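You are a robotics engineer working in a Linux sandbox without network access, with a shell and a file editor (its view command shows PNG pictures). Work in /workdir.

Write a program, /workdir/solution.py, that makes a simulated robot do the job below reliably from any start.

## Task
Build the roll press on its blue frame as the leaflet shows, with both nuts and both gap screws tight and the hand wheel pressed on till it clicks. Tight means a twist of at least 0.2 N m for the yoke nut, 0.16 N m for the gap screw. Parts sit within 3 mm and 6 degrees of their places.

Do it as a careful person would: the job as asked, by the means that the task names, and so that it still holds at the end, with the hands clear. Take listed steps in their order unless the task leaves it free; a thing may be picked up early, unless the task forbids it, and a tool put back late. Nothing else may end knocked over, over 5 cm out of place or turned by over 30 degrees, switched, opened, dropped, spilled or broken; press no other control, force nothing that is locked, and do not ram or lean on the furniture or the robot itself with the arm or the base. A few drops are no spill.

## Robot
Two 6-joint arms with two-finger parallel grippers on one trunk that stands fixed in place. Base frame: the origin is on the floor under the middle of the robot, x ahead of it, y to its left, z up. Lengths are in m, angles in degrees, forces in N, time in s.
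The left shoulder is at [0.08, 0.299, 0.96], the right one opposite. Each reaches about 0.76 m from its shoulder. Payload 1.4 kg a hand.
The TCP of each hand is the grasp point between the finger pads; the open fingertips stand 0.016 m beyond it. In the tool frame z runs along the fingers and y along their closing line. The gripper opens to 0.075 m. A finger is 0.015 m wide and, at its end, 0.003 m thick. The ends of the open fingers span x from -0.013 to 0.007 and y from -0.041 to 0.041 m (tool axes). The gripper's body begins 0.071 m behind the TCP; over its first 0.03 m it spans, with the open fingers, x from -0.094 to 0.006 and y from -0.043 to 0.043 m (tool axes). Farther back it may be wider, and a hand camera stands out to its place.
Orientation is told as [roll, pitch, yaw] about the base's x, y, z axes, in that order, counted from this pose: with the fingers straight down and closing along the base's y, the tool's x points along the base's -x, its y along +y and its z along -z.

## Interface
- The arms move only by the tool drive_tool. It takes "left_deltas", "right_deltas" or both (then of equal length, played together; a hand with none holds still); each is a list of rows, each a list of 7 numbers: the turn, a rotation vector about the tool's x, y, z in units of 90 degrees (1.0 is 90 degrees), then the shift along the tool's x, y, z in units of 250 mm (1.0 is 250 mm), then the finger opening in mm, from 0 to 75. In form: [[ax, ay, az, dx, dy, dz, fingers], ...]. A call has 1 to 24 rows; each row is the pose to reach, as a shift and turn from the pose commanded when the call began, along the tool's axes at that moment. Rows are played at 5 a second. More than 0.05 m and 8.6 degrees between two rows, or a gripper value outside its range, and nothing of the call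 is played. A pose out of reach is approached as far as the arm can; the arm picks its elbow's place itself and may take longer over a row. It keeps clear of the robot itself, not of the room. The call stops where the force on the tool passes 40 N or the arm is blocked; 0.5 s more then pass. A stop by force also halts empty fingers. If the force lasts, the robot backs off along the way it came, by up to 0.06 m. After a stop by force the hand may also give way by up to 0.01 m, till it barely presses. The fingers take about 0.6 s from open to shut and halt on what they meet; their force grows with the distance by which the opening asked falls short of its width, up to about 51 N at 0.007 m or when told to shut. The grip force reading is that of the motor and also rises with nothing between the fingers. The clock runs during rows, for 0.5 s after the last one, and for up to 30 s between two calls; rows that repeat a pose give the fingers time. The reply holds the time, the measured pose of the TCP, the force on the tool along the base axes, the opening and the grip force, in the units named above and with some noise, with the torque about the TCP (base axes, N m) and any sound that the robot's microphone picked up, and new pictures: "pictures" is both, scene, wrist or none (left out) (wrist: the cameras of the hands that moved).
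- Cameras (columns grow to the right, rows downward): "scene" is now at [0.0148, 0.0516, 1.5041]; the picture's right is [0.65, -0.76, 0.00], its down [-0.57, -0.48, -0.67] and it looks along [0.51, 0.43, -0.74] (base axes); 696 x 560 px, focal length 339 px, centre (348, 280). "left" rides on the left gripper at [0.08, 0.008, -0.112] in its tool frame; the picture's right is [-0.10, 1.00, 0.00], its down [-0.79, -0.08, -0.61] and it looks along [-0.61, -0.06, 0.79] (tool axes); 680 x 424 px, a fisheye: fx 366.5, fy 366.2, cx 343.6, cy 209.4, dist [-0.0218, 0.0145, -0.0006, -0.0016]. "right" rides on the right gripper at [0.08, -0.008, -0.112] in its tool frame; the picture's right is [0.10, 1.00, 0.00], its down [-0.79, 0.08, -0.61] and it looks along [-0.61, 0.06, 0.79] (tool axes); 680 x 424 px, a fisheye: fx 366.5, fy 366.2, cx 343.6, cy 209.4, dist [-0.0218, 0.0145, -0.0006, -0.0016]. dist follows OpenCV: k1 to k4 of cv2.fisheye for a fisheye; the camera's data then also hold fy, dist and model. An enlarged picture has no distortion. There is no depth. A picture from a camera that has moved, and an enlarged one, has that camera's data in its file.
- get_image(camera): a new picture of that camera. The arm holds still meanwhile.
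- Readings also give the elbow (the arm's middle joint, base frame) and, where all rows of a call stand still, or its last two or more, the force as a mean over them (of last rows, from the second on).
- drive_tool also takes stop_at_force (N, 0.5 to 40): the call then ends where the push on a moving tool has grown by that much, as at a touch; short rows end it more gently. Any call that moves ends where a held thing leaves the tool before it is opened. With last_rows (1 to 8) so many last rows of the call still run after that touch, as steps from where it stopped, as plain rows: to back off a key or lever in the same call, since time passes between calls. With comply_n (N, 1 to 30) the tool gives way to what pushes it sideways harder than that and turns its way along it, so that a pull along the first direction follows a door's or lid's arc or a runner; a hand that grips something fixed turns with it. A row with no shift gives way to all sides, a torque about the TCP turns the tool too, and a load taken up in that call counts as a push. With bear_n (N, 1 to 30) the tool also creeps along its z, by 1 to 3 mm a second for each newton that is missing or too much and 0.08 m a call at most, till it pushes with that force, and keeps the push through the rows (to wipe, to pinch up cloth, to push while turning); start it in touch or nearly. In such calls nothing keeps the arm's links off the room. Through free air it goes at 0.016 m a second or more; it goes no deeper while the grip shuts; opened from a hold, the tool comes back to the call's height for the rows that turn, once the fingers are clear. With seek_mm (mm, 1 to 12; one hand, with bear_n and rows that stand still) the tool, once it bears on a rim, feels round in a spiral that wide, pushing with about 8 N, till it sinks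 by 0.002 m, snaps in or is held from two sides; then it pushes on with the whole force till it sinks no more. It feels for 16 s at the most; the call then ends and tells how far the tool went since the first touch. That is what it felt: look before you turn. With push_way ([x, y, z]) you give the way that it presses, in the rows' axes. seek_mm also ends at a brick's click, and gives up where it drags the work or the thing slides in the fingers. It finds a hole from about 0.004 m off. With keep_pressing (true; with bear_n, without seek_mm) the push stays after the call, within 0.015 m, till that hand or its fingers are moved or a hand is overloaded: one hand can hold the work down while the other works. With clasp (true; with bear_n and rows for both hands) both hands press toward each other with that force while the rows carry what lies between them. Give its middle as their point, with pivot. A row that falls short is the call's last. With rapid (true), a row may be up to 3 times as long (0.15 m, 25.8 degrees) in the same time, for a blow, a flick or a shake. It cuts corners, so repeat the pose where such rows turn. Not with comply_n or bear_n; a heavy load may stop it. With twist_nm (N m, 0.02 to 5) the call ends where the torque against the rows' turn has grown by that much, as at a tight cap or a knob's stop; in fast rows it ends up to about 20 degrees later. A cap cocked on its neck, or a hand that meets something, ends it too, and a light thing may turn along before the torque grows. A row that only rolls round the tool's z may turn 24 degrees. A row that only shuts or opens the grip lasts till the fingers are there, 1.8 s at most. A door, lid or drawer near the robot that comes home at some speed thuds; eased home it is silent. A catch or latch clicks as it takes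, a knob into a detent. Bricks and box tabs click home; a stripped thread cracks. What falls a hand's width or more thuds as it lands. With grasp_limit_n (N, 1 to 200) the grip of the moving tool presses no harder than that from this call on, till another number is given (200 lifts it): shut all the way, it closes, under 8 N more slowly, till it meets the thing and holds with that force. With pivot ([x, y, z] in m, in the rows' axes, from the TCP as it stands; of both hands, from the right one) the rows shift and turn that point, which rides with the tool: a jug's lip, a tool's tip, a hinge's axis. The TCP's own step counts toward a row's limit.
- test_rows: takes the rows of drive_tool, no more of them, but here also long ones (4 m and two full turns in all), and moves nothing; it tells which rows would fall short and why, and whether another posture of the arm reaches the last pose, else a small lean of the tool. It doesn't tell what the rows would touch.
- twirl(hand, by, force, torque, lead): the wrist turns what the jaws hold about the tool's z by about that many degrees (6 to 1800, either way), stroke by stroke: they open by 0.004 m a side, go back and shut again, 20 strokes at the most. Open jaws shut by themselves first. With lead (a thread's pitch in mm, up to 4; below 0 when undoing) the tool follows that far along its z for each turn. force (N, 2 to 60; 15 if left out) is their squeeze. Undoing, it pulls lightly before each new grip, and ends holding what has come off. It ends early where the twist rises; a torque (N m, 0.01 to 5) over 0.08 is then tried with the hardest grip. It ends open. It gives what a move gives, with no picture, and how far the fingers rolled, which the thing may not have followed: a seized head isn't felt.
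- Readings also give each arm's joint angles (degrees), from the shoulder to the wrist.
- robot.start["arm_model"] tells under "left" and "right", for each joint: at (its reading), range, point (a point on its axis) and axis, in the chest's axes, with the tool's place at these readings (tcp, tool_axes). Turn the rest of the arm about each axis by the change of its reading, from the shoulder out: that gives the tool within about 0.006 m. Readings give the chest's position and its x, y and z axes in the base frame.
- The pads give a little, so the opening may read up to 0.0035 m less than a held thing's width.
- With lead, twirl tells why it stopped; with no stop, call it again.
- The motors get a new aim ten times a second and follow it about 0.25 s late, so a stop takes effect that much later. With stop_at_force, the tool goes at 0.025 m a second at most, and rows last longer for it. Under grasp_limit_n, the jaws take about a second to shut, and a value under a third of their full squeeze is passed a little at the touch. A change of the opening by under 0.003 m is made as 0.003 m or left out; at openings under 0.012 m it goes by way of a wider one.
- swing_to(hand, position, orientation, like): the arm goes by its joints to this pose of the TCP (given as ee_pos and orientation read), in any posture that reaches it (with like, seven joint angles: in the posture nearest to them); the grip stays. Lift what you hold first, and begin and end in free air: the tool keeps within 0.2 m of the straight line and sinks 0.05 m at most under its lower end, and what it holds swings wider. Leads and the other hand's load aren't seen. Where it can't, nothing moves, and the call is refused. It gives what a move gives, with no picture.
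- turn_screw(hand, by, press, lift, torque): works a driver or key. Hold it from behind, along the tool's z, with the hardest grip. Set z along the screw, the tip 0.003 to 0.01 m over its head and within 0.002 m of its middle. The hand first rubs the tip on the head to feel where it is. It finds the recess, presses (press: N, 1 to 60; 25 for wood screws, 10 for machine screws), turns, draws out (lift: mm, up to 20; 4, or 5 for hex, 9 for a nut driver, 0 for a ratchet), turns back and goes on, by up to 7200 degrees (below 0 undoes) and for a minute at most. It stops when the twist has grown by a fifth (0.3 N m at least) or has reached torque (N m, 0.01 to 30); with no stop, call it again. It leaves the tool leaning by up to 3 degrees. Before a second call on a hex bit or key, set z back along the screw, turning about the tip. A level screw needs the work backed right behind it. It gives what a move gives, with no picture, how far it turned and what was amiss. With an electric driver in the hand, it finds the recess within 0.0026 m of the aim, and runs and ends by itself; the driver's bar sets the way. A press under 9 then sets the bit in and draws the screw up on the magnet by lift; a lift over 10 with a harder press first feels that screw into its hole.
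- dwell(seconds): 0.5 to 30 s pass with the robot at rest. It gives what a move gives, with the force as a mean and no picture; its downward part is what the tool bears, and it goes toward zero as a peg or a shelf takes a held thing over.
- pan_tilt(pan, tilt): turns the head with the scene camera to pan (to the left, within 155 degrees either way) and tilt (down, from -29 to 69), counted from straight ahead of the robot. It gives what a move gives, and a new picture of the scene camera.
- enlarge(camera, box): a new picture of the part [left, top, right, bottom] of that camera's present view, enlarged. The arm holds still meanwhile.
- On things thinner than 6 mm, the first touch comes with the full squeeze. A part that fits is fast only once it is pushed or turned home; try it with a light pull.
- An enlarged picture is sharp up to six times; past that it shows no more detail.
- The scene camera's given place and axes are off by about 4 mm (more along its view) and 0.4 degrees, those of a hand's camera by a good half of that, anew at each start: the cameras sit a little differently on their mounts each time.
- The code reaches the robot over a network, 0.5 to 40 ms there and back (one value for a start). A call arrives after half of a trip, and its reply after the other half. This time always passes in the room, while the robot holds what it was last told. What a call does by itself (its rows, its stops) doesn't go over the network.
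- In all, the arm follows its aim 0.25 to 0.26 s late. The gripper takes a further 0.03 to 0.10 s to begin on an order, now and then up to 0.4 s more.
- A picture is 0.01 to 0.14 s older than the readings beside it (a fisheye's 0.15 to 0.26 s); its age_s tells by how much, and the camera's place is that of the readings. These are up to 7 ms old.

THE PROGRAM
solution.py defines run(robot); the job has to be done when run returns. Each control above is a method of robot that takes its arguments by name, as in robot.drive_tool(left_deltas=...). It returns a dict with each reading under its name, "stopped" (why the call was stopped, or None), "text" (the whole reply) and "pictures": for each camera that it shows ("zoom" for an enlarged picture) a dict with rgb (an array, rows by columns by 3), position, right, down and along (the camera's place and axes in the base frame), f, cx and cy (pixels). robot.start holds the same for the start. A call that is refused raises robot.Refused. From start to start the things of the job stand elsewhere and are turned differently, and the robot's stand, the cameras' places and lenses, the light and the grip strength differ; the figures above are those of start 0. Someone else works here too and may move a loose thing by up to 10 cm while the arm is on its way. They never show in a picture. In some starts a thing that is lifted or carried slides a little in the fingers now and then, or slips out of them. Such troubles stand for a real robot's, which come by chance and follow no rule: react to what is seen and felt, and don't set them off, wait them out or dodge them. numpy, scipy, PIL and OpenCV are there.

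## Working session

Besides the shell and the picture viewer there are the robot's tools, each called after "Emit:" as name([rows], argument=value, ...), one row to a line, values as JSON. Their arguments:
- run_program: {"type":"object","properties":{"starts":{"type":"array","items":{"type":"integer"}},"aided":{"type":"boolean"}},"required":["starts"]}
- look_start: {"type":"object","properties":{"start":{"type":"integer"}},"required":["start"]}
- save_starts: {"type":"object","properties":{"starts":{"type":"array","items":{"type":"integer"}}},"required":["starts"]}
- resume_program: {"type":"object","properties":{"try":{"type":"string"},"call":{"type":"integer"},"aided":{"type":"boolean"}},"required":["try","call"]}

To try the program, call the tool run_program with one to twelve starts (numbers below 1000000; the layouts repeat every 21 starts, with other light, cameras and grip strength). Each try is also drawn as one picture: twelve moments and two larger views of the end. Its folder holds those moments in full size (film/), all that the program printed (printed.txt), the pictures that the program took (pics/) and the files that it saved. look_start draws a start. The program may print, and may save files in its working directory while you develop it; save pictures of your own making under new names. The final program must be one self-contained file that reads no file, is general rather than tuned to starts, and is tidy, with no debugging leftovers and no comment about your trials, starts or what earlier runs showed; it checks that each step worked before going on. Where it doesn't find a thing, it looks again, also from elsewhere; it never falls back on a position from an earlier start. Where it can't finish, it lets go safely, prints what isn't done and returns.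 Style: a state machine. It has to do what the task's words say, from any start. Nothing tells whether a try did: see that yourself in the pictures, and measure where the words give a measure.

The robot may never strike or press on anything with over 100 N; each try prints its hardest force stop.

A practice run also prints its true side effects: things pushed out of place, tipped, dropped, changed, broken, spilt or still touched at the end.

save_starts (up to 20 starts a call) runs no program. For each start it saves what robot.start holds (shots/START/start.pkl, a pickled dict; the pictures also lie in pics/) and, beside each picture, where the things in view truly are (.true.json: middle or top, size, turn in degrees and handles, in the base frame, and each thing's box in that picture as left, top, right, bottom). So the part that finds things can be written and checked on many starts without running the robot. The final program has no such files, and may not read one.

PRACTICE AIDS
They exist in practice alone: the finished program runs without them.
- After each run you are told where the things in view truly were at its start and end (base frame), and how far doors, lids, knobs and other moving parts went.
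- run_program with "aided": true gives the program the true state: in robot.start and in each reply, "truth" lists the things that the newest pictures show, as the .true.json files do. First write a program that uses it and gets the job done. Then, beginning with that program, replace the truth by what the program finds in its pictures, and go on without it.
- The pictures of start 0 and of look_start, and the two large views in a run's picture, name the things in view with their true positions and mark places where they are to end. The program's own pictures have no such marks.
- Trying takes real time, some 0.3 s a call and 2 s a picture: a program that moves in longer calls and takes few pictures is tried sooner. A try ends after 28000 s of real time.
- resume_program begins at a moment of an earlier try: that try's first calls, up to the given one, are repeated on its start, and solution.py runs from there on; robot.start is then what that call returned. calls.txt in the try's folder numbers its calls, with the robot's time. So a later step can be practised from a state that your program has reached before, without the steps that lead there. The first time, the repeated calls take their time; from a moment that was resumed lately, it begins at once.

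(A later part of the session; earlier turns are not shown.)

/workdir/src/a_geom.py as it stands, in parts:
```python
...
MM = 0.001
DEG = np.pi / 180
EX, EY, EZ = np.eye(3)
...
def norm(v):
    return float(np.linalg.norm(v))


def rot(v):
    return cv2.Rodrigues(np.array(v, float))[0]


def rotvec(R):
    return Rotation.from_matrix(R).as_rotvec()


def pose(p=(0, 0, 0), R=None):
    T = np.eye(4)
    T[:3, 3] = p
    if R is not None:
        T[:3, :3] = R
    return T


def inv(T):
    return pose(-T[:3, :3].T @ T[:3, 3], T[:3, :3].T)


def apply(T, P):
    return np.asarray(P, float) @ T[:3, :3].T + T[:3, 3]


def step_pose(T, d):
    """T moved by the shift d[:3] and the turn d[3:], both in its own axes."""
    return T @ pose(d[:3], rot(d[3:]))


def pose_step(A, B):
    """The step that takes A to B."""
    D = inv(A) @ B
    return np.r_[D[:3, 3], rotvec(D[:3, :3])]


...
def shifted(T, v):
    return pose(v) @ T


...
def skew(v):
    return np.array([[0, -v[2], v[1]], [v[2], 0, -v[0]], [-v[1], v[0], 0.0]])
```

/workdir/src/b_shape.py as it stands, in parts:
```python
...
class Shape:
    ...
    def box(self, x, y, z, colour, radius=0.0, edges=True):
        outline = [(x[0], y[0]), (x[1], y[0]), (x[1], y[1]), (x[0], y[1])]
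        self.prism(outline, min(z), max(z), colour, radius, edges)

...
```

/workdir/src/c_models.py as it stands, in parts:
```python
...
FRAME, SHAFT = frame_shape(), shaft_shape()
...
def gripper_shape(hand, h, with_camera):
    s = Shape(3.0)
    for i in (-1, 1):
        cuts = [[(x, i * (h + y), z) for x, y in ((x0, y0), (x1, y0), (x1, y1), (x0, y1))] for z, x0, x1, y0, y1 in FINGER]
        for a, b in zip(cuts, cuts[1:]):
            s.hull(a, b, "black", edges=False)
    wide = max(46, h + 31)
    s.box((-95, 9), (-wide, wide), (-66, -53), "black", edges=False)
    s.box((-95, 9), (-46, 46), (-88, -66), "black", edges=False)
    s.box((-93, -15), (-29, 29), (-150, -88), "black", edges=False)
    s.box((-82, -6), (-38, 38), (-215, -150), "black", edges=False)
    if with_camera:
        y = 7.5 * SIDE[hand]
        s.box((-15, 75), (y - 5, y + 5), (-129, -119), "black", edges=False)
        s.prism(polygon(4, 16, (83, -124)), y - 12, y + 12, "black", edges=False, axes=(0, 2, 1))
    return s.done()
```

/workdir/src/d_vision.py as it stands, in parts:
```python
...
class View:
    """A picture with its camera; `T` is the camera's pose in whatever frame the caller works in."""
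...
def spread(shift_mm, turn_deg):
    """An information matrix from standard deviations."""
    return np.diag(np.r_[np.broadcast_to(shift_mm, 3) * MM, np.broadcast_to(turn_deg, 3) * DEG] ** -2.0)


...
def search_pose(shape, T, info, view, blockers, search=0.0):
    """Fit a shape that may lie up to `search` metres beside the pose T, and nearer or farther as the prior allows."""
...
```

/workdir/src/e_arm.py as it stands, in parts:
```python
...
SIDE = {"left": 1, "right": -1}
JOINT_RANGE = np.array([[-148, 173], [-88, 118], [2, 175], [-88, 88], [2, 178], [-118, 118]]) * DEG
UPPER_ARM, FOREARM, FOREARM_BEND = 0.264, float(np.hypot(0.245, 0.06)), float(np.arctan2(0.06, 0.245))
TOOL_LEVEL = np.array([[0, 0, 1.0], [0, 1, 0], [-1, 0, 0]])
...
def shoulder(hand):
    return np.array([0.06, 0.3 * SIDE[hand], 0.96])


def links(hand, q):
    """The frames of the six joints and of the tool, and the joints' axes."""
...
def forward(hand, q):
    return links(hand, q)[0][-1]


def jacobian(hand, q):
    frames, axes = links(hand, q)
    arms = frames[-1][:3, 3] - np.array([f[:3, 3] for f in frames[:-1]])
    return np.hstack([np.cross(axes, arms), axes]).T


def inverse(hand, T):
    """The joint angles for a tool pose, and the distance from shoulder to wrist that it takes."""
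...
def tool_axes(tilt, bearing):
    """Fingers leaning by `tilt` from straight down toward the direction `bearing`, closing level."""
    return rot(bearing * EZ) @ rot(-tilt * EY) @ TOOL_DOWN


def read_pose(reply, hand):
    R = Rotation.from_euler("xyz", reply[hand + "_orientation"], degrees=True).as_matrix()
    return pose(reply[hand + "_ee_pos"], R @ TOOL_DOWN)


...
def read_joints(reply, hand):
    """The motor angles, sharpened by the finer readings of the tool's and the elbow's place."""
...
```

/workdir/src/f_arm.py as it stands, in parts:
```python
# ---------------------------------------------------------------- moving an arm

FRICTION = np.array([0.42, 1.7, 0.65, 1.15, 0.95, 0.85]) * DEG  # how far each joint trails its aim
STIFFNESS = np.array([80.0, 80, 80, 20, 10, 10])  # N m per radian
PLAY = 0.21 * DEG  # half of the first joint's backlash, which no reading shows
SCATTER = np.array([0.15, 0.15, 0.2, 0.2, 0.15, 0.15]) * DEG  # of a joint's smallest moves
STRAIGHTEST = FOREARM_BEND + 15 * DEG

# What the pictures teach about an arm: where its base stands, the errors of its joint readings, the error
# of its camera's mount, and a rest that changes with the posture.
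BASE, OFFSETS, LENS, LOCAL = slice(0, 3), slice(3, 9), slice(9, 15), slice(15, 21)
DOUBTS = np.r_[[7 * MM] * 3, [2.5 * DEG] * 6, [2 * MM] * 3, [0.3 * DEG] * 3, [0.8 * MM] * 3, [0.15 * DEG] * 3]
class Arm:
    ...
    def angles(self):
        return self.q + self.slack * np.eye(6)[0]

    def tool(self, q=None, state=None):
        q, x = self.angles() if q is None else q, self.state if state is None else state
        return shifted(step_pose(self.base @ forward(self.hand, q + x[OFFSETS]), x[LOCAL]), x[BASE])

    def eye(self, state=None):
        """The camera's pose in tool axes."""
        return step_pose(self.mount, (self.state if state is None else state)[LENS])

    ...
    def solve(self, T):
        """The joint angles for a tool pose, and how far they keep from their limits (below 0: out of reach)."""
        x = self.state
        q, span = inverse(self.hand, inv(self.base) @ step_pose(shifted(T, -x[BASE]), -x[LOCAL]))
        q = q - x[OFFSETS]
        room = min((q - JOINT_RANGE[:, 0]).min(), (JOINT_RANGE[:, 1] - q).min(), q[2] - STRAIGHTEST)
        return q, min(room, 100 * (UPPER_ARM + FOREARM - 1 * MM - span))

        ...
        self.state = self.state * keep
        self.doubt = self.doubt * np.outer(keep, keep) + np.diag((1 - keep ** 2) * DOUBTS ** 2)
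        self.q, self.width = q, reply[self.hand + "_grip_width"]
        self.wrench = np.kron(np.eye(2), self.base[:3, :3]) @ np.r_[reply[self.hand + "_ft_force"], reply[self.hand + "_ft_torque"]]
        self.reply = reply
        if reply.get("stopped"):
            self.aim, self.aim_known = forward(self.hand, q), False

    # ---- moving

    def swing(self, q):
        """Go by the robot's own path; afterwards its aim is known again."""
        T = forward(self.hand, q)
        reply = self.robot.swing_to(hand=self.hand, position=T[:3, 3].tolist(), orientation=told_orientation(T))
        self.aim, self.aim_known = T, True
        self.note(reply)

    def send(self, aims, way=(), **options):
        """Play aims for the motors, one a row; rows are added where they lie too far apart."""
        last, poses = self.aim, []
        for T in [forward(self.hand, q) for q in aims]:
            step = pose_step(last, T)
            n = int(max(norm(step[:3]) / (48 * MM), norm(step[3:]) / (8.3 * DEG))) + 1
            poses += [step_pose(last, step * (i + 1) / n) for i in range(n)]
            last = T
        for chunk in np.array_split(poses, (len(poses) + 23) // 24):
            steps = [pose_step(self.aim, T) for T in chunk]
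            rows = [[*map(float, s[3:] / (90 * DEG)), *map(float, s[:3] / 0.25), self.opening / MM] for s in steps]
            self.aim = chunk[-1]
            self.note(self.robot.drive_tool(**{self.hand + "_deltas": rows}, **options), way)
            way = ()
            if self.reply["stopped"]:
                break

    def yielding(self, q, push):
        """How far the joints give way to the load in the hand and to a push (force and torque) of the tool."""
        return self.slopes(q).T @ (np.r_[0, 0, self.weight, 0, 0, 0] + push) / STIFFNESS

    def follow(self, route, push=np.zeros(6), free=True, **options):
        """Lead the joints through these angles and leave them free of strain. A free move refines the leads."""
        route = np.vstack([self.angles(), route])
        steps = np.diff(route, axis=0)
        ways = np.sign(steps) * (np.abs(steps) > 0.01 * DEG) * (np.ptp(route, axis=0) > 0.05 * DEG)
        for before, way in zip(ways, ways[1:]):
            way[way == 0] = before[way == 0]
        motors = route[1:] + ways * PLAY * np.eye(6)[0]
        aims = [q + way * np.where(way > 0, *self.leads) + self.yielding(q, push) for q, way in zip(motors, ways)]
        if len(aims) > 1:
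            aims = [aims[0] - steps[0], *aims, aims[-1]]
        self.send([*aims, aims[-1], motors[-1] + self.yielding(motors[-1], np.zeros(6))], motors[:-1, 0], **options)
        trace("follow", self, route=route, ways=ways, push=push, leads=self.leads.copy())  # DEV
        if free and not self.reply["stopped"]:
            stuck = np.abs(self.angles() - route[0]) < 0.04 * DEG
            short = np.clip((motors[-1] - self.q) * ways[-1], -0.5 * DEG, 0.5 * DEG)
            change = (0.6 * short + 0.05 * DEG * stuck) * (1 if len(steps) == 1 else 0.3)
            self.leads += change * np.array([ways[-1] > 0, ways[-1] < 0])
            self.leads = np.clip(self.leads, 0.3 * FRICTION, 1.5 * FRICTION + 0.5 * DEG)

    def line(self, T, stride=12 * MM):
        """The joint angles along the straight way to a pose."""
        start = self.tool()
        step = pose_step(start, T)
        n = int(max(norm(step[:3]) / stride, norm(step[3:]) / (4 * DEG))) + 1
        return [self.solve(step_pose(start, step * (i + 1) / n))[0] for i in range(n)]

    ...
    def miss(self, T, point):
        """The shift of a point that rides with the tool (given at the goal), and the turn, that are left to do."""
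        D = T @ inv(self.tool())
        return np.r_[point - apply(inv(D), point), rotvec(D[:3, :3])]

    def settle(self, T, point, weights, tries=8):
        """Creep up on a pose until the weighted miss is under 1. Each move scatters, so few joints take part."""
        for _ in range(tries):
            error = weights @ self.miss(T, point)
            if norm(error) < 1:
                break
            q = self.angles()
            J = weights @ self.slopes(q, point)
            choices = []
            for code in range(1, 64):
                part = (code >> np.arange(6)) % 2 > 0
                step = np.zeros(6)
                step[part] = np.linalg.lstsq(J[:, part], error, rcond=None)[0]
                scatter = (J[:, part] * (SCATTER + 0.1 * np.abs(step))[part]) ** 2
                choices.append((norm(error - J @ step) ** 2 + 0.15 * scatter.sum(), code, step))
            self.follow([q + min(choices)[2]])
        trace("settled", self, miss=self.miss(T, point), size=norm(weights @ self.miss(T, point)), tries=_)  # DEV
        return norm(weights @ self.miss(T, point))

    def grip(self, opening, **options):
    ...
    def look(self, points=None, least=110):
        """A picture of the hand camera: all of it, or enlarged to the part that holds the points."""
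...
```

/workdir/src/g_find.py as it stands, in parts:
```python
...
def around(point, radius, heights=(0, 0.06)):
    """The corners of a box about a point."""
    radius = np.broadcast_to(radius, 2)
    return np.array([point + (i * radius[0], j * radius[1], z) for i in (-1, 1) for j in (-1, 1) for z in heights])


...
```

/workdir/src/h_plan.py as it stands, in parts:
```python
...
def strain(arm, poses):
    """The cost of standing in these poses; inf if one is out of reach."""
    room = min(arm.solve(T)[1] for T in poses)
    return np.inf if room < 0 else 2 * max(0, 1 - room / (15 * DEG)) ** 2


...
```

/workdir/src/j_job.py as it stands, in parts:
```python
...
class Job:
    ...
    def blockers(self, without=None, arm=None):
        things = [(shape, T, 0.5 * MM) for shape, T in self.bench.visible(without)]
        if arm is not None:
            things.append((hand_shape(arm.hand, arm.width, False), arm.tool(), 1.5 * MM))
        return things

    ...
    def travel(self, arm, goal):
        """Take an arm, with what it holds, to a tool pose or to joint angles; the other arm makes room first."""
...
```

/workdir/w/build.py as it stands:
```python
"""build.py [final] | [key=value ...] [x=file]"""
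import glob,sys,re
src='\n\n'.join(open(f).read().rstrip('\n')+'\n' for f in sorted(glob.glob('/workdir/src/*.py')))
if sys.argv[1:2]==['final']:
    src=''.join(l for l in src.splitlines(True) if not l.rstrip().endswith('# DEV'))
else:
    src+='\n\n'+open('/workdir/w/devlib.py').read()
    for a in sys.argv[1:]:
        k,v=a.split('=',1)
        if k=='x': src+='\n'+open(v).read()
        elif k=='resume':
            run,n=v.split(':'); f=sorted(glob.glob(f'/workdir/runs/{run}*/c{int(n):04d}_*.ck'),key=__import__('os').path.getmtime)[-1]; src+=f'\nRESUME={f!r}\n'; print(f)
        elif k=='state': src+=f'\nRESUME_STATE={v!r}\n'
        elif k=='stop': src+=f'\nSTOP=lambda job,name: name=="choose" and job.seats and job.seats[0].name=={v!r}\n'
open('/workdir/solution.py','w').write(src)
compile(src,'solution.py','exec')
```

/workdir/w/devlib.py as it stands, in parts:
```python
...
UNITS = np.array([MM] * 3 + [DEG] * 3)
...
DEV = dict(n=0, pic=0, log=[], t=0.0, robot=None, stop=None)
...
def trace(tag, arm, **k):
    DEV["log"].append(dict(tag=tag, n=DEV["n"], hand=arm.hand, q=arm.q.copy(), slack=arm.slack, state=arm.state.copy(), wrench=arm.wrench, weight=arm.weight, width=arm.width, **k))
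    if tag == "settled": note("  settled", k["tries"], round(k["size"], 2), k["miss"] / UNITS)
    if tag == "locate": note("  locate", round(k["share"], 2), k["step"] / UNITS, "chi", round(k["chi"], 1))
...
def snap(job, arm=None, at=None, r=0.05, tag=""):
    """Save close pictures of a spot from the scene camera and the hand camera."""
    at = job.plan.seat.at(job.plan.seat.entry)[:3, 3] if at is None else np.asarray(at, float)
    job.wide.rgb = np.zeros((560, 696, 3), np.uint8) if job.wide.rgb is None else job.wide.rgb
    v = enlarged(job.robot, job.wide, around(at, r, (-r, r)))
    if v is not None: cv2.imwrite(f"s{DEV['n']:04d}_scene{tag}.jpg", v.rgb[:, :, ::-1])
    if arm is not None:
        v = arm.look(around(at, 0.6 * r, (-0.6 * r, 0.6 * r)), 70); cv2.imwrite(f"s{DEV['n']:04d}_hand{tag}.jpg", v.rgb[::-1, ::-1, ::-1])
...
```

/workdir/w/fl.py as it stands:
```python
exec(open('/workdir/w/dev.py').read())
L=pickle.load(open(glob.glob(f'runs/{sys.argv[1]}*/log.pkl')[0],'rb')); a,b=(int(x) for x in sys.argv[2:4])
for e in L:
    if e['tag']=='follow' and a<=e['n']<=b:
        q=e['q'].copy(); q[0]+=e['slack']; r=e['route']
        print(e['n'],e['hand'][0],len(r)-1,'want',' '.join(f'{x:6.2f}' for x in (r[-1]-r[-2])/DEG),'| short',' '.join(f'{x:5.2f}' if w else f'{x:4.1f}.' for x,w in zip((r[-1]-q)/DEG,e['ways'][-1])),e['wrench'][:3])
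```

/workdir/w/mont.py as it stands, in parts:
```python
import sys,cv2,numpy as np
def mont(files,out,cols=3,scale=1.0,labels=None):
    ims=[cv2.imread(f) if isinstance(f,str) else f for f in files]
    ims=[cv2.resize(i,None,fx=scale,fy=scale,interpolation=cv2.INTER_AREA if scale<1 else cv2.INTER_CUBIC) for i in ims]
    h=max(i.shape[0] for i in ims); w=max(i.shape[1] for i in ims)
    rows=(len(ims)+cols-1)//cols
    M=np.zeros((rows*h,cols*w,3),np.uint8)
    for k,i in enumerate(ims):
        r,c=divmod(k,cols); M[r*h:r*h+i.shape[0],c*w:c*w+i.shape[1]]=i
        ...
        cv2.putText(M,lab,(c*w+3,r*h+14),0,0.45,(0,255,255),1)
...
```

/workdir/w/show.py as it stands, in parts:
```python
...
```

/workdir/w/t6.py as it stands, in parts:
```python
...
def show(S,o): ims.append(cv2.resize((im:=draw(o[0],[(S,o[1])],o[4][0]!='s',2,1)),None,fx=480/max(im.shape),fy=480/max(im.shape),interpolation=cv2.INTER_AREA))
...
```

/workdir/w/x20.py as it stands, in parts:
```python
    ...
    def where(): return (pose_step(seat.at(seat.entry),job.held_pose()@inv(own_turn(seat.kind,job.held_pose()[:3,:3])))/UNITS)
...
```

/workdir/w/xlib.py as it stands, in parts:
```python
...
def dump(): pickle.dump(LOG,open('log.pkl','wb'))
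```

```bash
cd /workdir && export OMP_NUM_THREADS=1 && grep -v "^\[" runs/019*/notes.txt | head; grep STOP runs/019*/notes.txt; cat > w/t22.py <<'E'
exec(open('/workdir/w/dev.py').read())
S=pickle.load(open(glob.glob('runs/019*/sysid.pkl')[0],'rb')); D=S['D']
C=[e for e in D if e['tag']=='creep']
for part in (C[:30],C[30:]):
    for j in (1,2,3):
        print('J',j+1,'aim',np.round((part[-1]['aim'][j]-part[0]['aim'][j])/DEG/29,3),'dq',' '.join(f"{(b['q'][j]-a['q'][j])/DEG*100:.0f}" for a,b in zip(part,part[1:])),'| lag',np.round((part[-1]['aim'][j]-part[-1]['q'][j])/DEG,2))
for e in D:
    if e['tag']=='press':
        p=e['tool'][:3,3]; print(e.get('F'),e['wrench'][:3],'read',p/MM,'true-read',(apply(inv(e['fitT']),p)-p)/MM,rotvec(e['fitT'][:3,:3].T)/DEG,round(e['share'],2))
print([round(e['share'],2) for e in D if e['tag']=='view'])
E
python3 w/t22.py
```

```text
J 2 aim -0.018 dq -1 -9 11 -3 -1 -4 0 20 1 -2 -1 -3 -5 20 -8 -1 7 0 -2 -9 5 -1 6 -3 -10 -1 1 -0 -2 | lag -2.01
J 3 aim 0.103 dq 14 20 -27 5 0 11 0 37 14 4 -0 6 10 49 30 -0 -11 -1 3 22 -13 0 60 10 20 -0 8 -0 4 | lag 0.36
J 4 aim -0.085 dq 5 -12 15 -4 1 -4 0 -20 -8 -6 0 -4 -4 -30 -32 0 -9 -2 -1 -13 6 -1 -23 -18 -11 0 -7 -7 -0 | lag -0.77
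J 2 aim 0.042 dq 3 0 -3 -15 18 1 -20 -9 -1 -9 -1 -23 3 -22 16 0 -5 -0 81 54 1 -57 0 4 0 0 -20 3 1 | lag 1.71
J 3 aim -0.15 dq -11 0 23 38 -40 0 39 22 -0 1 -2 -153 -7 42 -34 -0 -27 0 -128 -105 0 74 1 -10 -0 0 -45 -6 -1 | lag -0.9
J 4 aim 0.108 dq 4 0 -3 -15 20 -0 -19 -11 0 -7 -3 48 4 14 18 -0 11 11 61 80 -0 -39 1 7 -1 0 23 16 -1 | lag 0.78
None [0.3 0.7 0.9] read [-70.59  41.13  37.62] true-read [4.12 1.13 4.7 ] [-0.08  0.49 -0.3 ] 0.82
0 [ 0.4 -0.6  1.8] read [-73.92  42.43  29.15] true-read [4.42 0.77 7.09] [-0.06  0.39 -0.38] 0.85
2 [-0.11  0.31  3.2 ] read [-74.61  42.37  26.08] true-read [4.36 0.31 7.64] [-0.09  0.36 -0.4 ] 0.87
4 [-1.31 -0.99  7.1 ] read [-74.38  42.32  24.96] true-read [4.34 0.38 8.66] [-0.03  0.29 -0.42] 0.88
7 [-1.92  0.51  8.29] read [-74.91  42.39  23.53] true-read [ 4.97  0.36 10.04] [ 0.03  0.15 -0.36] 0.88
10 [-4.83  0.21 11.29] read [-74.7   42.92  21.98] true-read [ 4.98 -0.03 11.42] [-0.01  0.03 -0.39] 0.88
15 [-5.74 -0.39 16.09] read [-73.74  43.5   19.2 ] true-read [1.54 2.48 6.25] [ 0.29  0.16 -0.13] 0.61
20 [-7.65 -0.38 20.18] read [-74.37  43.97  16.  ] true-read [0.98 3.04 8.7 ] [-0.35  0.53  0.26] 0.48
25 [-8.16  1.42 25.18] read [-76.7   44.92  10.94] true-read [ 3.12  2.56 13.07] [-0.73  0.29  0.52] 0.47
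15 [-9.05  1.31 18.18] read [-72.99  43.88  17.82] true-read [1.84 2.72 7.  ] [0.38 0.43 0.18] 0.62
10 [-6.03  1.71 12.58] read [-72.6   43.91  20.61] true-read [ 5.54 -0.14 11.17] [ 0.13 -0.11 -0.26] 0.9
5 [-5.53  0.7   9.89] read [-71.76  43.81  22.75] true-read [ 4.67 -0.05  9.06] [ 0.14  0.12 -0.35] 0.9
0 [-4.61  0.3   5.39] read [-71.28  43.79  25.16] true-read [ 4.15 -0.06  6.66] [ 0.14  0.3  -0.32] 0.89
-4 [-2.6   0.29  0.79] read [-71.35  43.6   27.05] true-read [3.73 0.1  4.95] [ 0.11  0.45 -0.36] 0.89
[np.float64(0.82), np.float64(0.75), np.float64(0.75), np.float64(0.76), np.float64(0.8), np.float64(0.76), np.float64(0.78), np.float64(0.81), np.float64(0.78), np.float64(0.78), np.float64(0.79), np.float64(0.76), np.float64(0.77), np.float64(0.72), np.float64(0.76), np.float64(0.79), np.float64(0.74), np.float64(0.73), np.float64(0.71), np.float64(0.73), np.float64(0.78), np.float64(0.78)]grep: runs/019*/notes.txt: No such file or directory
grep: runs/019*/notes.txt: No such file or directory
```

```bash
cd /workdir && export OMP_NUM_THREADS=1 && cat > w/x22.py <<'E'
def EXPERIMENT(job):
    arm=job.arms[0]; D=[]
    def rec(tag,pic=False,**k):
        e=dict(tag=tag,q=arm.q.copy(),slack=arm.slack,aim=inverse(arm.hand,arm.aim)[0],wrench=arm.wrench.copy(),tool=arm.tool(),raw=np.delete(arm.reply[arm.hand+'_joint angles'],2),T=read_pose(arm.reply,arm.hand),t=DEV['t'],**k)
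        if pic:
            v=arm.look(around(np.zeros(3),0.11,(0,0.12)))
            f=search_pose(FRAME,np.eye(4),spread(6,1.5),v,job.blockers(arm=arm)[-1:],6*MM)
            e.update(cam=inv(f.T)@v.T,info=f.info,share=f.share,fitT=f.T,read=v.T)
        D.append(e); pickle.dump(dict(D=D,base=arm.base,mount=arm.mount,state=arm.state,hand=arm.hand),open('sysid.pkl','wb'))
    T=pose((-.02,.066,.17),tool_axes(35*DEG,-15*DEG)); job.travel(arm,T)
    q=arm.q.copy(); dq=arm.solve(shifted(arm.tool(),MM*EZ))[0]-arm.angles()
    for k in range(10): arm.send([q+dq*0.3*(k%2)]); rec('neutral small',True)
    for k in range(6): arm.send([q+dq*0.3]); rec('hold')
    for k in range(14): arm.send([q+dq*3*(k%2)]); rec('neutral 3mm')
    for k in range(14): arm.send([q+dq*0.02*(k%2)]); rec('neutral tiny')
    e=np.eye(6)
    for j in (1,2,3):
        for s in (1,-1):
            q=arm.q.copy()
            for k in range(24): arm.send([q+s*e[j]*(FRICTION[j]-.5*DEG+k*0.06*DEG)]); rec(f'creep J{j+1} {s}')
E
python3 w/build.py resume=016_start6:35 x=w/x22.py; cat > w/t22.py <<'E'
exec(open('/workdir/w/dev.py').read())
S=pickle.load(open(glob.glob(f'runs/{sys.argv[1]}*/sysid.pkl')[0],'rb')); D=S['D']
import itertools
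for tag,g in itertools.groupby(D,lambda e:e['tag']):
    g=list(g); print(tag)
    for j in (1,2,3):
        print('  J',j+1,'dq',' '.join(f"{(b['q'][j]-a['q'][j])/DEG*100:.0f}" for a,b in zip(g,g[1:])),'| lag',np.round((g[-1]['aim'][j]-g[-1]['q'][j])/DEG,2))
    if 'cam' in g[0]:
        print('  read x',np.array([e['read'][0,3]-g[0]['read'][0,3] for e in g])/MM,'\n  true x',np.array([e['cam'][0,3]-g[0]['cam'][0,3] for e in g])/MM)
E
```

```text
/workdir/runs/016_start6/c0035_pick.ck
```

Emit:
resume_program(try="016_start6", call=35)

```text
start 6: the program ran to its end; ended at 227 s after 202 calls; force stops 0; side effects: none; picture: runs/020_start6/film.png
truly, at the start (base frame, m): 
truly, at the end (base frame, m):
```

```bash
cd /workdir && export OMP_NUM_THREADS=1 && python3 w/t22.py 020
```

```text
neutral small
  J 2 dq -1 0 1 -1 0 0 0 0 1 | lag -0.05
  J 3 dq 1 0 0 -0 0 0 0 0 0 | lag 0.04
  J 4 dq 1 0 -0 0 0 0 0 0 -0 | lag -0.01
  read x [ 0.   -0.06 -0.06 -0.12 -0.11 -0.11 -0.11 -0.11 -0.11 -0.11] 
  true x [ 0.   -0.02  0.    0.02 -0.01 -0.03 -0.01 -0.02 -0.04 -0.07]
hold
  J 2 dq 0 0 0 0 0 | lag -0.05
  J 3 dq 0 0 0 0 0 | lag 0.04
  J 4 dq 0 0 0 0 0 | lag -0.01
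neutral 3mm
  J 2 dq -6 5 -4 3 -1 1 -2 3 -5 6 -3 4 -5 | lag -0.09
  J 3 dq 6 -6 5 -5 2 -2 1 -2 6 -7 -1 -1 2 | lag -0.45
  J 4 dq -1 1 -2 -1 1 -1 2 -2 -1 -0 2 -3 4 | lag 0.56
neutral tiny
  J 2 dq -0 0 1 -2 -1 1 0 -1 -1 1 0 0 -0 | lag -0.04
  J 3 dq 1 0 0 4 2 -1 0 2 1 0 0 0 1 | lag 0.07
  J 4 dq 0 0 -0 -4 1 2 0 -2 1 -0 0 0 0 | lag -0.08
creep J2 1
  J 2 dq 2 1 1 0 2 1 21 1 5 -1 3 -1 0 2 1 2 3 5 71 0 1 3 2 | lag 1.29
  J 3 dq 1 -1 -2 10 1 -1 3 -1 -11 9 -9 9 0 -2 -1 1 1 -2 5 -3 0 -0 1 | lag -0.27
  J 4 dq -1 0 -1 -4 -1 -1 -3 -1 8 -9 8 -7 0 1 -1 -1 -1 -1 4 -0 -0 -2 -1 | lag 0.33
creep J2 -1
  J 2 dq -3 -2 1 -3 6 -0 -0 -6 -1 -1 -0 -1 -3 -2 -2 7 0 -4 -3 -3 -2 -4 -2 | lag -2.17
  J 3 dq 1 3 -5 2 -18 -5 0 12 0 0 -1 -0 -1 2 -2 -15 9 8 0 0 1 8 -0 | lag 0.22
  J 4 dq 3 -4 5 -0 3 5 0 -8 1 1 -0 0 1 -1 3 7 -1 -4 2 2 0 -4 1 | lag -0.4
creep J3 1
  J 2 dq 2 -1 1 0 -2 0 3 2 -2 1 0 -6 0 2 0 -1 0 2 2 -2 1 2 -1 | lag -0.17
  J 3 dq -1 9 1 1 1 20 -2 3 9 1 0 11 0 -3 0 1 1 -6 7 19 -1 3 21 | lag 0.48
  J 4 dq 1 -2 3 -0 1 -6 0 9 -5 -1 0 -2 0 0 0 1 -0 3 -3 -2 2 -1 2 | lag 0.15
creep J3 -1
  J 2 dq -5 0 -0 5 -0 -1 0 -4 -0 2 -2 1 -0 -2 5 -3 -1 -5 3 -2 1 2 0 | lag 0.12
  J 3 dq 10 -1 -11 -16 1 -0 0 6 -1 -2 3 -41 -1 -5 -15 4 1 8 -6 -43 -2 -6 -1 | lag -0.41
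  J 4 dq -7 -0 10 8 1 1 0 -3 1 -4 -5 7 0 -6 7 -2 -0 -7 3 -6 -2 5 -0 | lag 0.02
creep J4 1
  J 2 dq 1 1 0 -3 2 -0 0 -1 1 0 -0 0 0 -10 5 0 4 -4 2 1 -1 2 3 | lag -0.06
  J 3 dq 0 -6 1 14 -9 3 0 -4 -1 4 0 0 0 18 -18 0 -2 8 3 -5 -1 -2 -9 | lag 0.18
  J 4 dq -1 4 -0 47 7 -5 0 6 2 0 0 0 0 59 24 0 -1 -4 4 14 1 4 4 | lag 0.29
creep J4 -1
  J 2 dq 0 0 0 -2 2 0 0 1 -1 0 0 4 0 3 -1 -0 1 3 0 1 -4 -1 0 | lag -0.02
  J 3 dq -2 -1 0 -2 -9 -1 0 -1 6 -2 0 -3 0 -8 1 0 -1 -9 -1 0 7 -0 0 | lag 0.16
  J 4 dq -1 -0 0 1 -9 -0 0 -1 -4 -1 0 -4 0 -31 1 0 -1 -26 -0 -0 -4 0 0 | lag -1.15
```

```bash
cd /workdir && export OMP_NUM_THREADS=1 && cat > w/t23.py <<'E'
exec(open('/workdir/w/dev.py').read())
from scipy.optimize import least_squares
S=pickle.load(open(glob.glob('runs/019*/sysid.pkl')[0],'rb')); hand=S['hand']; base=S['base']; mount=S['mount']
D=[e for e in S['D'] if 'cam' in e and e['share']>.7]
M=[(1,(0,0,.13),1.47),(2,(.12,0,.054),.98),(3,(.055,0,0),.47),(4,(.03,0,0),.4),(5,(.09,0,-.005),.75)]
def tau(q):
    fr,ax=links(hand,q); t=np.zeros(6)
    for i,c,m in M:
        p=apply(fr[i],c)
        for j in range(i+1): t[j]+=np.cross(p-fr[j][:3,3],[0,0,-9.81*m])@ax[j]
    return t
for e in D:
    e['tau']=tau(e['q']); e['ext']=jacobian(hand,e['q']).T@np.r_[base[:3,:3].T@e['wrench'][:3],0,0,0] if e.get('F') is not None else np.zeros(6)
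    e['L']=np.linalg.cholesky(np.linalg.inv(np.linalg.inv(e['info'])+np.linalg.inv(spread(.2,.04)))).T
print('tau range',np.min([e['tau'] for e in D],0),np.max([e['tau'] for e in D],0))
def run(use,press=False):
    E=[e for e in D if press or e.get('F') is None]
    def errs(x):
        out=[]
        for e in E:
            q=e['q']+x[3:9]+np.eye(6)[0]*e['slack']*(1+x[33])+x[15:21]*(e['tau']-D[0]['tau'])*('g' in use)+x[21:27]*e['ext']+x[27:33]*(e['q']-D[0]['q'])*('s' in use)
            B=base@pose(R=rot(np.r_[x[34:36],0]))
            cam=shifted(B@forward(hand,q),x[:3])@step_pose(mount,x[9:15])
            out.append(pose_step(np.eye(4),cam@inv(e['cam'])))
        return out
    sd=np.r_[DOUBTS[:15],[.004]*6,[.004]*6,[.02]*6,.5,[.1*DEG if 't' in use else 1e-6]*2]
    r=least_squares(lambda x:np.r_[np.concatenate([e['L']@d for e,d in zip(E,errs(x*sd))]),x],np.zeros(36)); x=r.x*sd
    R=np.array(errs(x))/UNITS; print(use,press,'cost',round(r.cost,1),'rms',R.std(0))
    print('  off',x[3:9]/DEG,'base',x[:3]/MM,'lens',x[9:15]/UNITS,'\n  grav deg/Nm',x[15:21]/DEG,'ext',x[21:27]/DEG,'scale%',x[27:33]*100,'play',x[33],x[34:]/DEG)
run(''); run('g'); run('s'); run('gs'); run('gt');run('g',True)
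E
python3 w/t23.py
```

```text
tau range [ 0.    6.32  5.32  0.43 -0.37 -0.01] [ 0.   12.7   6.05  1.32  0.4   0.  ]
 False cost 762.3 rms [1.07 1.04 0.86 0.15 0.25 0.19]
  off [-0.02  1.08 -0.92  7.77  1.72 -1.84] base [24.7   0.49 -8.49] lens [-0.36  2.99  3.62  0.21  0.36  0.35] 
  grav deg/Nm [-0. -0.  0.  0. -0. -0.] ext [-0.  0.  0.  0.  0.  0.] scale% [0. 0. 0. 0. 0. 0.] play -0.7176505056288888 [ 0. -0.]
g False cost 623.0 rms [0.88 1.04 0.73 0.13 0.18 0.17]
  off [ 0.1   1.44 -1.25  8.24  1.77 -1.73] base [22.49  3.   -2.39] lens [-0.61 -0.83  7.89  0.1   0.36  0.36] 
  grav deg/Nm [-0.    0.   -0.2   0.69  0.87 -0.02] ext [-0. -0. -0. -0. -0. -0.] scale% [-0.  0. -0.  0.  0. -0.] play -0.7340195714297012 [ 0. -0.]
s False cost 629.6 rms [0.92 1.   0.71 0.15 0.18 0.19]
  off [ 0.1   1.6  -2.44  8.89  1.74 -1.73] base [ 22.28   2.62 -11.43] lens [-0.42  3.7   2.86  0.4   0.35  0.34] 
  grav deg/Nm [-0.  0.  0. -0.  0.  0.] ext [-0.  0. -0. -0. -0. -0.] scale% [-1.52 -0.52 -0.54 -1.02 -0.32 -0.61] play -0.781728456863145 [ 0. -0.]
gs False cost 563.7 rms [0.79 0.96 0.67 0.14 0.19 0.19]
  off [ 0.14  2.39 -2.11  8.13  1.77 -1.69] base [21.65  3.62 -2.35] lens [-0.86  0.    5.08  0.07  0.38  0.38] 
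  grav deg/Nm [ 0.   -0.26  0.04  0.91  0.59 -0.  ] ext [-0. -0.  0.  0.  0.  0.] scale% [-1.67  2.34 -0.45  0.12 -0.66 -0.49] play -0.7719688874544118 [ 0. -0.]
gt False cost 599.5 rms [0.87 1.05 0.71 0.1  0.16 0.14]
  off [ 0.23  1.31 -1.2   8.2   1.72 -1.5 ] base [23.27  9.53 -3.29] lens [-0.47 -1.58  7.96  0.01  0.25  0.26] 
  grav deg/Nm [-0.   -0.   -0.21  0.65  0.84 -0.02] ext [-0. -0.  0. -0. -0.  0.] scale% [ 0. -0. -0.  0. -0. -0.] play -0.7224829713458847 [ 0.35 -0.  ]
g True cost 890.2 rms [0.84 0.95 0.88 0.15 0.19 0.16]
  off [-0.03  1.58 -1.16  8.02  1.76 -1.9 ] base [21.78  2.21 -0.78] lens [-0.44 -0.54  8.23  0.15  0.34  0.34] 
  grav deg/Nm [ 0.   -0.02 -0.16  0.58  1.06  0.  ] ext [ 0.09  0.2  -0.15  0.35 -0.93 -0.5 ] scale% [-0. -0.  0. -0.  0. -0.] play -0.7162644984832482 [ 0. -0.]
```

```bash
cd /workdir && export OMP_NUM_THREADS=1 && cat > w/t24.py <<'E'
exec(open('/workdir/w/t23.py').read().split('def run(')[0])
def fk(q,dl):
    s=SIDE[hand]
    chain=[(shoulder(hand),-s*EZ,q[0]),((0.02,0,0),EY,q[1]),((0,0,0.264),EY,q[2]-np.pi/2),((0.245,0,0.06),EY,q[3]),((0.074,0,0),s*EZ,q[4]-np.pi/2),((0,0,0),-s*EX,q[5])]
    T=np.eye(4)
    for (p,a,an),d in zip(chain,dl): T=T@pose(np.array(p)+d,rot(a*an))
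    return T@pose((0.1663,0,-0.044),TOOL_LEVEL)
G=dict(base=(3,.02),off=(6,4*DEG),lensp=(3,.002),lensr=(3,.3*DEG),toolp=(3,.02),toolr=(3,5*DEG),grav=(6,.005),ext=(6,.005),scale=(6,.02),play=(1,1.),baser=(3,.4*DEG),links=(18,.003),lag=(6,.2),sin=(12,.5*DEG),worldr=(3,5*DEG))
def run(use,press=False,show=True,res=False):
    use=use.split(); E=[e for e in D if press or e.get('F') is None]
    sd=np.concatenate([[G[k][1]]*G[k][0] for k in use])
    def un(x):
        P={k:np.zeros(G[k][0]) for k in G}; i=0
        for k in use: P[k]=x[i:i+G[k][0]]; i+=G[k][0]
        return P
    def errs(x):
        P=un(x); out=[]
        for e in E:
            q=e['q']+P['off']+np.eye(6)[0]*e['slack']*P['play']+P['grav']*(e['tau']-D[0]['tau'])+P['ext']*e['ext']+P['scale']*(e['q']-D[0]['q'])+P['sin'][:6]*np.sin(2*e['q'])+P['sin'][6:]*np.cos(2*e['q'])
            T=base@fk(q,P['links'].reshape(6,3)); T[:3,:3]=rot(P['worldr'])@T[:3,:3]
            cam=pose(P['base'],rot(P['baser']))@T@pose(P['toolp'],rot(P['toolr']))@step_pose(mount,np.r_[P['lensp'],P['lensr']])
            out.append(pose_step(np.eye(4),cam@inv(e['cam'])))
        return out
    r=least_squares(lambda x:np.r_[np.concatenate([e['L']@d for e,d in zip(E,errs(x*sd))]),x],np.zeros(len(sd))); x=r.x*sd
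    R=np.array(errs(x))/UNITS; print(' '.join(use),'| cost',round(r.cost,1),'rms',R.std(0))
    if show: print('    ',*[f"{k} {v/(MM if k in('base','lensp','toolp','links') else .01 if k=='scale' else 1 if k=='play' else DEG)}" for k,v in un(x).items() if k in use and k not in('lensp','lensr')])
    if res:
        for e,d in zip(E,R): print(d,np.round(e['q']/DEG),round(e['slack']/DEG,2))
if __name__=='__main__':
    b='base lensp lensr play baser '
    run(b+'off'); run(b+'toolp toolr'); run(b+'off toolp toolr'); run(b+'off worldr'); run(b+'off links'); run(b+'off toolp toolr grav',res=True)
E
python3 w/t24.py
```

```text
tau range [ 0.    6.32  5.32  0.43 -0.37 -0.01] [ 0.   12.7   6.05  1.32  0.4   0.  ]
base lensp lensr play baser off | cost 699.2 rms [1.04 1.06 0.83 0.09 0.2  0.14]
     base [ 23.79   4.13 -14.85] off [ 0.13  0.16 -0.73  7.82  1.64 -1.49] play [0.29] baser [ 0.84  0.65 -0.06]
base lensp lensr play baser toolp toolr | cost 28317.1 rms [5.18 5.94 9.5  1.19 1.22 0.32]
     base [-20.82  46.57 -17.34] toolp [ -4.81 -10.17  24.65] toolr [-1.16 -0.13  1.06] play [1.02] baser [ 4.97  6.68 -0.25]
base lensp lensr play baser off toolp toolr | cost 695.9 rms [1.04 1.06 0.83 0.1  0.2  0.14]
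     base [ 23.68   4.23 -15.09] off [ 0.14  0.12 -0.72  7.82  1.64 -0.6 ] toolp [-3.11  0.48  3.35] toolr [-0.32 -0.19  0.92] play [0.28] baser [ 0.86  0.69 -0.06]
base lensp lensr play baser off worldr | cost 670.4 rms [0.99 1.04 0.84 0.08 0.22 0.13]
     base [ 24.33   3.53 -15.97] off [ 0.09  0.27 -0.99  8.37  1.52 -1.46] play [0.28] baser [ 0.82  0.81 -0.06] worldr [-0.19 -0.84 -0.04]
base lensp lensr play baser off links | cost 551.7 rms [0.8  1.01 0.74 0.08 0.21 0.13]
     base [ 31.55  -0.62 -19.79] off [ 0.27  0.99 -1.69  8.19  1.54 -1.35] play [0.25] baser [ 0.69  0.19 -0.06] links [ 0.71 -0.02 -0.44 -6.89  0.27 -0.44  0.33  0.27 -3.69 -1.35  0.27  0.97 -6.92  0.27  1.49 -0.61  0.64  1.49]
base lensp lensr play baser off toolp toolr grav | cost 564.9 rms [0.85 1.06 0.71 0.09 0.16 0.13]
     base [21.96  6.13 -4.54] off [ 0.23  1.07 -1.15  8.14  1.7  -0.57] toolp [-3.09  0.23  8.75] toolr [-0.31 -0.2   0.88] grav [-0.   -0.01 -0.22  0.66  0.89 -0.03] play [0.27] baser [ 0.64  0.31 -0.07]
[1.22 2.71 0.59 0.17 0.31 0.38] [ 26.  15. 130. -11.  84.  -3.] -0.19
[ 2.66 -2.17  0.01 -0.02 -0.04 -0.11] [35. 54. 45. 63. 96. 40.] -0.2
[ 0.54 -0.49  0.24 -0.13 -0.18  0.03] [ 19.  41.  69.  46.  75. -34.] 0.21
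[ 0.01 -0.64  1.75  0.08  0.32 -0.15] [ 23.  47.  41.  74.  85. -21.] -0.21
[-1.85  0.62 -0.3  -0.02  0.07 -0.14] [29. 21. 75. 64. 88.  7.] -0.21
[ 0.28  1.51 -0.3  -0.01 -0.07 -0.04] [ 16.  35.  55.  75.  81. -37.] 0.2
[ 0.03  0.33  0.68 -0.09 -0.07  0.05] [ 14.  31.  83.  42.  71. -41.] 0.19
[-0.33 -0.64  0.47  0.    0.14 -0.08] [ 14.  10. 111.  26.  74. -26.] -0.21
[-0.56 -0.16  1.34 -0.02  0.11 -0.07] [ 32.  13. 106.  31.  91.  11.] -0.21
[-0.05  0.41  0.07  0.01  0.22  0.  ] [  6.  13. 122.   8.  61. -37.] 0.2
[ 0.73  2.11 -0.02  0.05  0.04  0.26] [ 43.  38.  88.  23. 113.  48.] -0.2
[-0.4   0.36 -0.27 -0.18  0.03 -0.08] [33. 38. 53. 75. 90. 26.] 0.21
[-1.22  0.12  0.43  0.   -0.24  0.  ] [ 55.  31.  99.  25. 124.  64.] -0.2
[-0.48  0.7  -0.1   0.04  0.06  0.06] [ -1.  25. 107.  19.  52. -56.] 0.2
[ 0.36 -0.43 -0.44 -0.06  0.01  0.15] [ 17.  29.  99.  16.  69. -30.] -0.21
[ 0.05 -0.96  0.19  0.03  0.05 -0.11] [ 39.  23. 111.   7. 104.  27.] -0.21
[-0.63 -1.09  0.1   0.22 -0.32 -0.07] [ 46.   7. 139.  -9. 111.  30.] -0.1
[-0.52 -0.88 -0.29 -0.02  0.06  0.03] [ 15.  32.  95.  19.  66. -35.] 0.2
[-0.65 -0.14 -0.53  0.1  -0.03  0.05] [35. 34. 78. 44. 96. 28.] -0.21
[-0.43  0.44  0.25 -0.1   0.06  0.04] [ 49.  27.  90.  40. 110.  57.] -0.19
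[-0.24 -0.9  -0.34 -0.06 -0.15 -0.08] [28. 40. 68. 49. 88.  3.] 0.19
[-0.31 -0.32  0.23 -0.07 -0.17 -0.03] [ 24.  37.  66.  57.  84. -14.] 0.2
[ 0.04  0.6  -2.08  0.1   0.01  0.16] [30. 44. 90. 10. 97. 19.] 0.08
```

```bash
cd /workdir && export OMP_NUM_THREADS=1
python3 - <<'E'
s=open('src/f_arm.py').read()
a=s.index('FRICTION = '); b=s.index('    # ---- moving')
s=s[:a]+'''FRICTION = np.array([0.42, 1.7, 0.65, 1.1, 0.95, 0.85]) * DEG  # how far each joint trails its aim
STIFFNESS = np.array([80.0, 80, 80, 20, 10, 10])  # N m per radian
FLEX = 0.11  # a link bends by this share of what its joint gives way, which no reading shows
PLAY = 0.21 * DEG  # half of the first joint's backlash, which no reading shows either
SCATTER = np.array([0.2, 0.25, 0.2, 0.2, 0.15, 0.15]) * DEG  # of a joint's smallest moves
STRAIGHTEST = FOREARM_BEND + 15 * DEG
JOINT = np.eye(6)

# What the pictures teach about an arm: where its base stands, the errors of its joint readings, the error
# of its camera's mount, a rest that changes with the posture, and where the first joint lies in its backlash.
BASE, OFFSETS, LENS, LOCAL, SLACK = slice(0, 3), slice(3, 9), slice(9, 15), slice(15, 21), 21
DOUBTS = np.r_[[10 * MM] * 3, np.array([2, 2.5, 2.5, 4, 3, 3]) * DEG, [2.5 * MM] * 3, [0.3 * DEG] * 3,
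               [1.2 * MM] * 3, [0.2 * DEG] * 3, 0.15 * DEG]


class Arm:
    """One arm in the press frame's coordinates. It aims past each joint's friction, and learns its own errors."""

    def __init__(self, robot, hand):
        self.robot, self.hand, self.base = robot, hand, np.eye(4)
        self.lens = View(robot.start["pictures"][hand])
        self.mount = inv(read_pose(robot.start, hand)) @ self.lens.told
        self.state, self.doubt = np.zeros(len(DOUBTS)), np.diag(DOUBTS ** 2)
        self.q, self.sag = read_joints(robot.start, hand), np.zeros(6)
        self.aim, self.aim_known = forward(hand, self.q), False
        self.opening, self.weight = 75 * MM, 0.0
        self.leads = np.array([FRICTION, -FRICTION])  # for rising and for falling angles
        self.note(robot.start)

    # ---- where it is

    def angles(self, state=None):
        return self.q + self.sag + (self.state if state is None else state)[SLACK] * JOINT[0]

    def tool(self, q=None, state=None):
        q, x = self.angles(state) if q is None else q, self.state if state is None else state
        return shifted(step_pose(self.base @ forward(self.hand, q + x[OFFSETS]), x[LOCAL]), x[BASE])

    def eye(self, state=None):
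        """The camera's pose in tool axes."""
        return step_pose(self.mount, (self.state if state is None else state)[LENS])

    def camera(self, state=None):
        return self.tool(state=state) @ self.eye(state)

    def solve(self, T):
        """The joint angles for a tool pose, and how far they keep from their limits (below 0: out of reach)."""
        x = self.state
        q, span = inverse(self.hand, inv(self.base) @ step_pose(shifted(T, -x[BASE]), -x[LOCAL]))
        q = q - x[OFFSETS]
        room = min((q - JOINT_RANGE[:, 0]).min(), (JOINT_RANGE[:, 1] - q).min(), q[2] - STRAIGHTEST)
        return q, min(room, 100 * (UPPER_ARM + FOREARM - 1 * MM - span))

    def slopes(self, q, point=None):
        """How a point of the tool and the tool's axes move with the joints, in the frame's axes."""
        J = np.kron(np.eye(2), self.base[:3, :3]) @ jacobian(self.hand, q + self.state[OFFSETS])
        if point is not None:
            J[:3] -= skew(point - self.tool(q)[:3, 3]) @ J[3:]
        return J

    def yielding(self, q, push=0.0):
        """How far the joints give way to the load in the hand and to a push (force and torque) of the tool."""
        return self.slopes(q).T @ (np.r_[0, 0, self.weight, 0, 0, 0] + push) / STIFFNESS

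    def note(self, reply, way=()):
        """Take in a reply; `way` lists the first joint's angles on the way there."""
        q = read_joints(reply, self.hand)
        turns = np.diff([self.q[0], *way, q[0]])
        keep = np.ones(len(DOUBTS))
        keep[LOCAL] = np.exp(-norm(q - self.q))
        self.state = self.state * keep
        for turn in turns:
            slack = self.state[SLACK]
            self.state[SLACK] = np.clip(slack - turn, min(slack, -PLAY), max(slack, PLAY))
        if np.abs(turns[-3:]).max() > 1.5 * DEG:
            self.state[SLACK] *= 0.3
        keep[SLACK] = np.exp(-(np.abs(turns).sum() / (0.8 * DEG)) ** 2)
        self.doubt = self.doubt * np.outer(keep, keep) + np.diag((1 - keep ** 2) * DOUBTS ** 2)
        self.q, self.sag, self.width = q, -FLEX * self.yielding(q), reply[self.hand + "_grip_width"]
        self.force = self.base[:3, :3] @ reply.get(self.hand + "_mean force", reply[self.hand + "_ft_force"])
        self.torque = self.base[:3, :3] @ reply[self.hand + "_ft_torque"]
        self.stopped = reply.get("stopped")
        if self.stopped:
            self.aim, self.aim_known = forward(self.hand, q), False
            if "left the tool" in self.stopped:
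                raise Slipped

'''+s[b:]
a=s.index('    def send('); b=s.index('    def line(')
s=s[:a]+'''    def send(self, aims, way=(), **options):
        """Play aims for the motors, one a row; rows are added where they lie too far apart."""
        last, poses = self.aim, []
        for T in [forward(self.hand, q) for q in aims]:
            step = pose_step(last, T)
            n = int(max(norm(step[:3]) / (48 * MM), norm(step[3:]) / (8.3 * DEG))) + 1
            poses += [step_pose(last, step * (i + 1) / n) for i in range(n)]
            last = T
        for chunk in np.array_split(poses, (len(poses) + 23) // 24):
            steps = [pose_step(self.aim, T) for T in chunk]
            rows = [[*map(float, s[3:] / (90 * DEG)), *map(float, s[:3] / 0.25), self.opening / MM] for s in steps]
            self.aim = chunk[-1]
            self.note(self.robot.drive_tool(**{self.hand + "_deltas": rows}, **options), way)
            way = ()
            if self.stopped:
                break

    def resting(self, q):
        """The aim under which the joints stay at these angles, free of strain."""
        return q + (1 + FLEX) * self.yielding(q) + self.leads.mean(0)

    def follow(self, route, push=0.0, free=True, **options):
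        """Lead the joints through these angles and leave them free of strain. A free move refines the leads."""
        route = np.vstack([self.angles(), route])
        steps = np.diff(route, axis=0)
        ways = np.sign(steps) * (np.abs(steps) > 0.01 * DEG) * (np.ptp(route, axis=0) > 0.04 * DEG)
        for before, way in zip(ways, ways[1:]):
            way[way == 0] = before[way == 0]
        motors = route[1:] + np.where(ways[:, :1] == 0, -self.state[SLACK], ways[:, :1] * PLAY) * JOINT[0]
        band = (self.leads[0] - self.leads[1]) / 2
        aims = [self.resting(q) + way * band + self.yielding(q, push) - self.yielding(q) for q, way in zip(motors, ways)]
        if len(aims) > 1:
            aims = [aims[0] - steps[0], *aims, aims[-1]]
        self.send([*aims, aims[-1], self.resting(motors[-1])], motors[:-1, 0], **options)
        trace("follow", self, route=route, ways=ways, push=push, leads=self.leads.copy())  # DEV
        if free and not self.stopped:
            stuck = np.abs(self.angles() - route[0]) < 0.04 * DEG
            short = np.clip(motors[-1] - self.q - self.sag, -0.5 * DEG, 0.5 * DEG)
            change = (0.5 * short + 0.05 * DEG * stuck * ways[-1]) * (1 if len(steps) == 1 else 0.5)
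            self.leads += change * np.array([ways[-1] > 0, ways[-1] < 0])
            usual = np.array([FRICTION, -FRICTION])
            self.leads = np.clip(self.leads, usual - 0.35 * FRICTION - 0.5 * DEG, usual + 0.35 * FRICTION + 0.5 * DEG)

'''+s[b:]
s=s.replace('''        """Creep up on a pose until the weighted miss is under 1. Each move scatters, so few joints take part."""
        for _ in range(tries):
            error = weights @ self.miss(T, point)
            if norm(error) < 1:
                break
''','''        """Creep up on a pose until the weighted miss is under 1; tells the number of moves that it made.
        Each move scatters, so few joints take part."""
        for moves in range(tries + 1):
            error = weights @ self.miss(T, point)
            if norm(error) < 1 or moves == tries:
                trace("settled", self, miss=self.miss(T, point), size=norm(error), tries=moves)  # DEV
                return moves
''')
s=s.replace('''        trace("settled", self, miss=self.miss(T, point), size=norm(weights @ self.miss(T, point)), tries=_)  # DEV
        return norm(weights @ self.miss(T, point))
''','')
s=s.replace('''# ---------------------------------------------------------------- moving an arm
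''','''# ---------------------------------------------------------------- moving an arm

class Trouble(Exception):
    """A step did not work."""


class Slipped(Trouble):
    """The held part has left the fingers."""

''')
open('src/f_arm.py','w').write(s)

s=open('w/devlib.py').read()
s=s.replace('slack=arm.slack, state=arm.state.copy(), wrench=arm.wrench,','angles=arm.angles(), state=arm.state.copy(), wrench=np.r_[arm.force, arm.torque],')
open('w/devlib.py','w').write(s)
s=open('w/fl.py').read()
s=s.replace("q=e['q'].copy(); q[0]+=e['slack'];","q=e['angles'];")
open('w/fl.py','w').write(s)
s=open('src/c_models.py').read()
s=s.replace('''    wide = max(46, h + 31)
    s.box((-95, 9), (-wide, wide), (-66, -53), "black", edges=False)
    s.box((-95, 9), (-46, 46), (-88, -66), "black", edges=False)
''','''        s.box((-95, 9), (i * (h + 3), i * (h + 31)), (-62, -53), "black", edges=False)
    s.box((-95, 9), (-46, 46), (-88, -62), "black", edges=False)
''')
open('src/c_models.py','w').write(s)
E
python3 - <<'E'
import pickle,numpy as np
np.set_printoptions(precision=1,suppress=True)
L=pickle.load(open('/workdir/runs/016_start6/log.pkl','rb'))
print([(e['n'],e['weight'],e['wrench'][2].round(1)) for e in L if e['tag']=='follow' and e['weight']>2][:14])
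print(open('/workdir/runs/016_start6/notes.txt').read().count('\n'))
E
grep -n "mean" runs/017_start6/notes.txt | head -2
```

```text
[(106, 2.5, np.float64(-7.4)), (107, 2.5, np.float64(-5.4)), (110, 2.5, np.float64(-8.0)), (111, 2.5, np.float64(-7.8)), (112, 2.5, np.float64(-7.0)), (113, 2.5, np.float64(-0.3)), (115, 2.5, np.float64(-2.3)), (116, 2.5, np.float64(-3.3)), (117, 2.5, np.float64(-3.4)), (118, 2.5, np.float64(-2.4)), (119, 2.5, np.float64(-2.9)), (120, 2.5, np.float64(-0.5)), (121, 2.5, np.float64(-4.1)), (122, 2.5, np.float64(-2.8))]
135
8:left_mean force: [-3.29, 0.68, 4.34]
```

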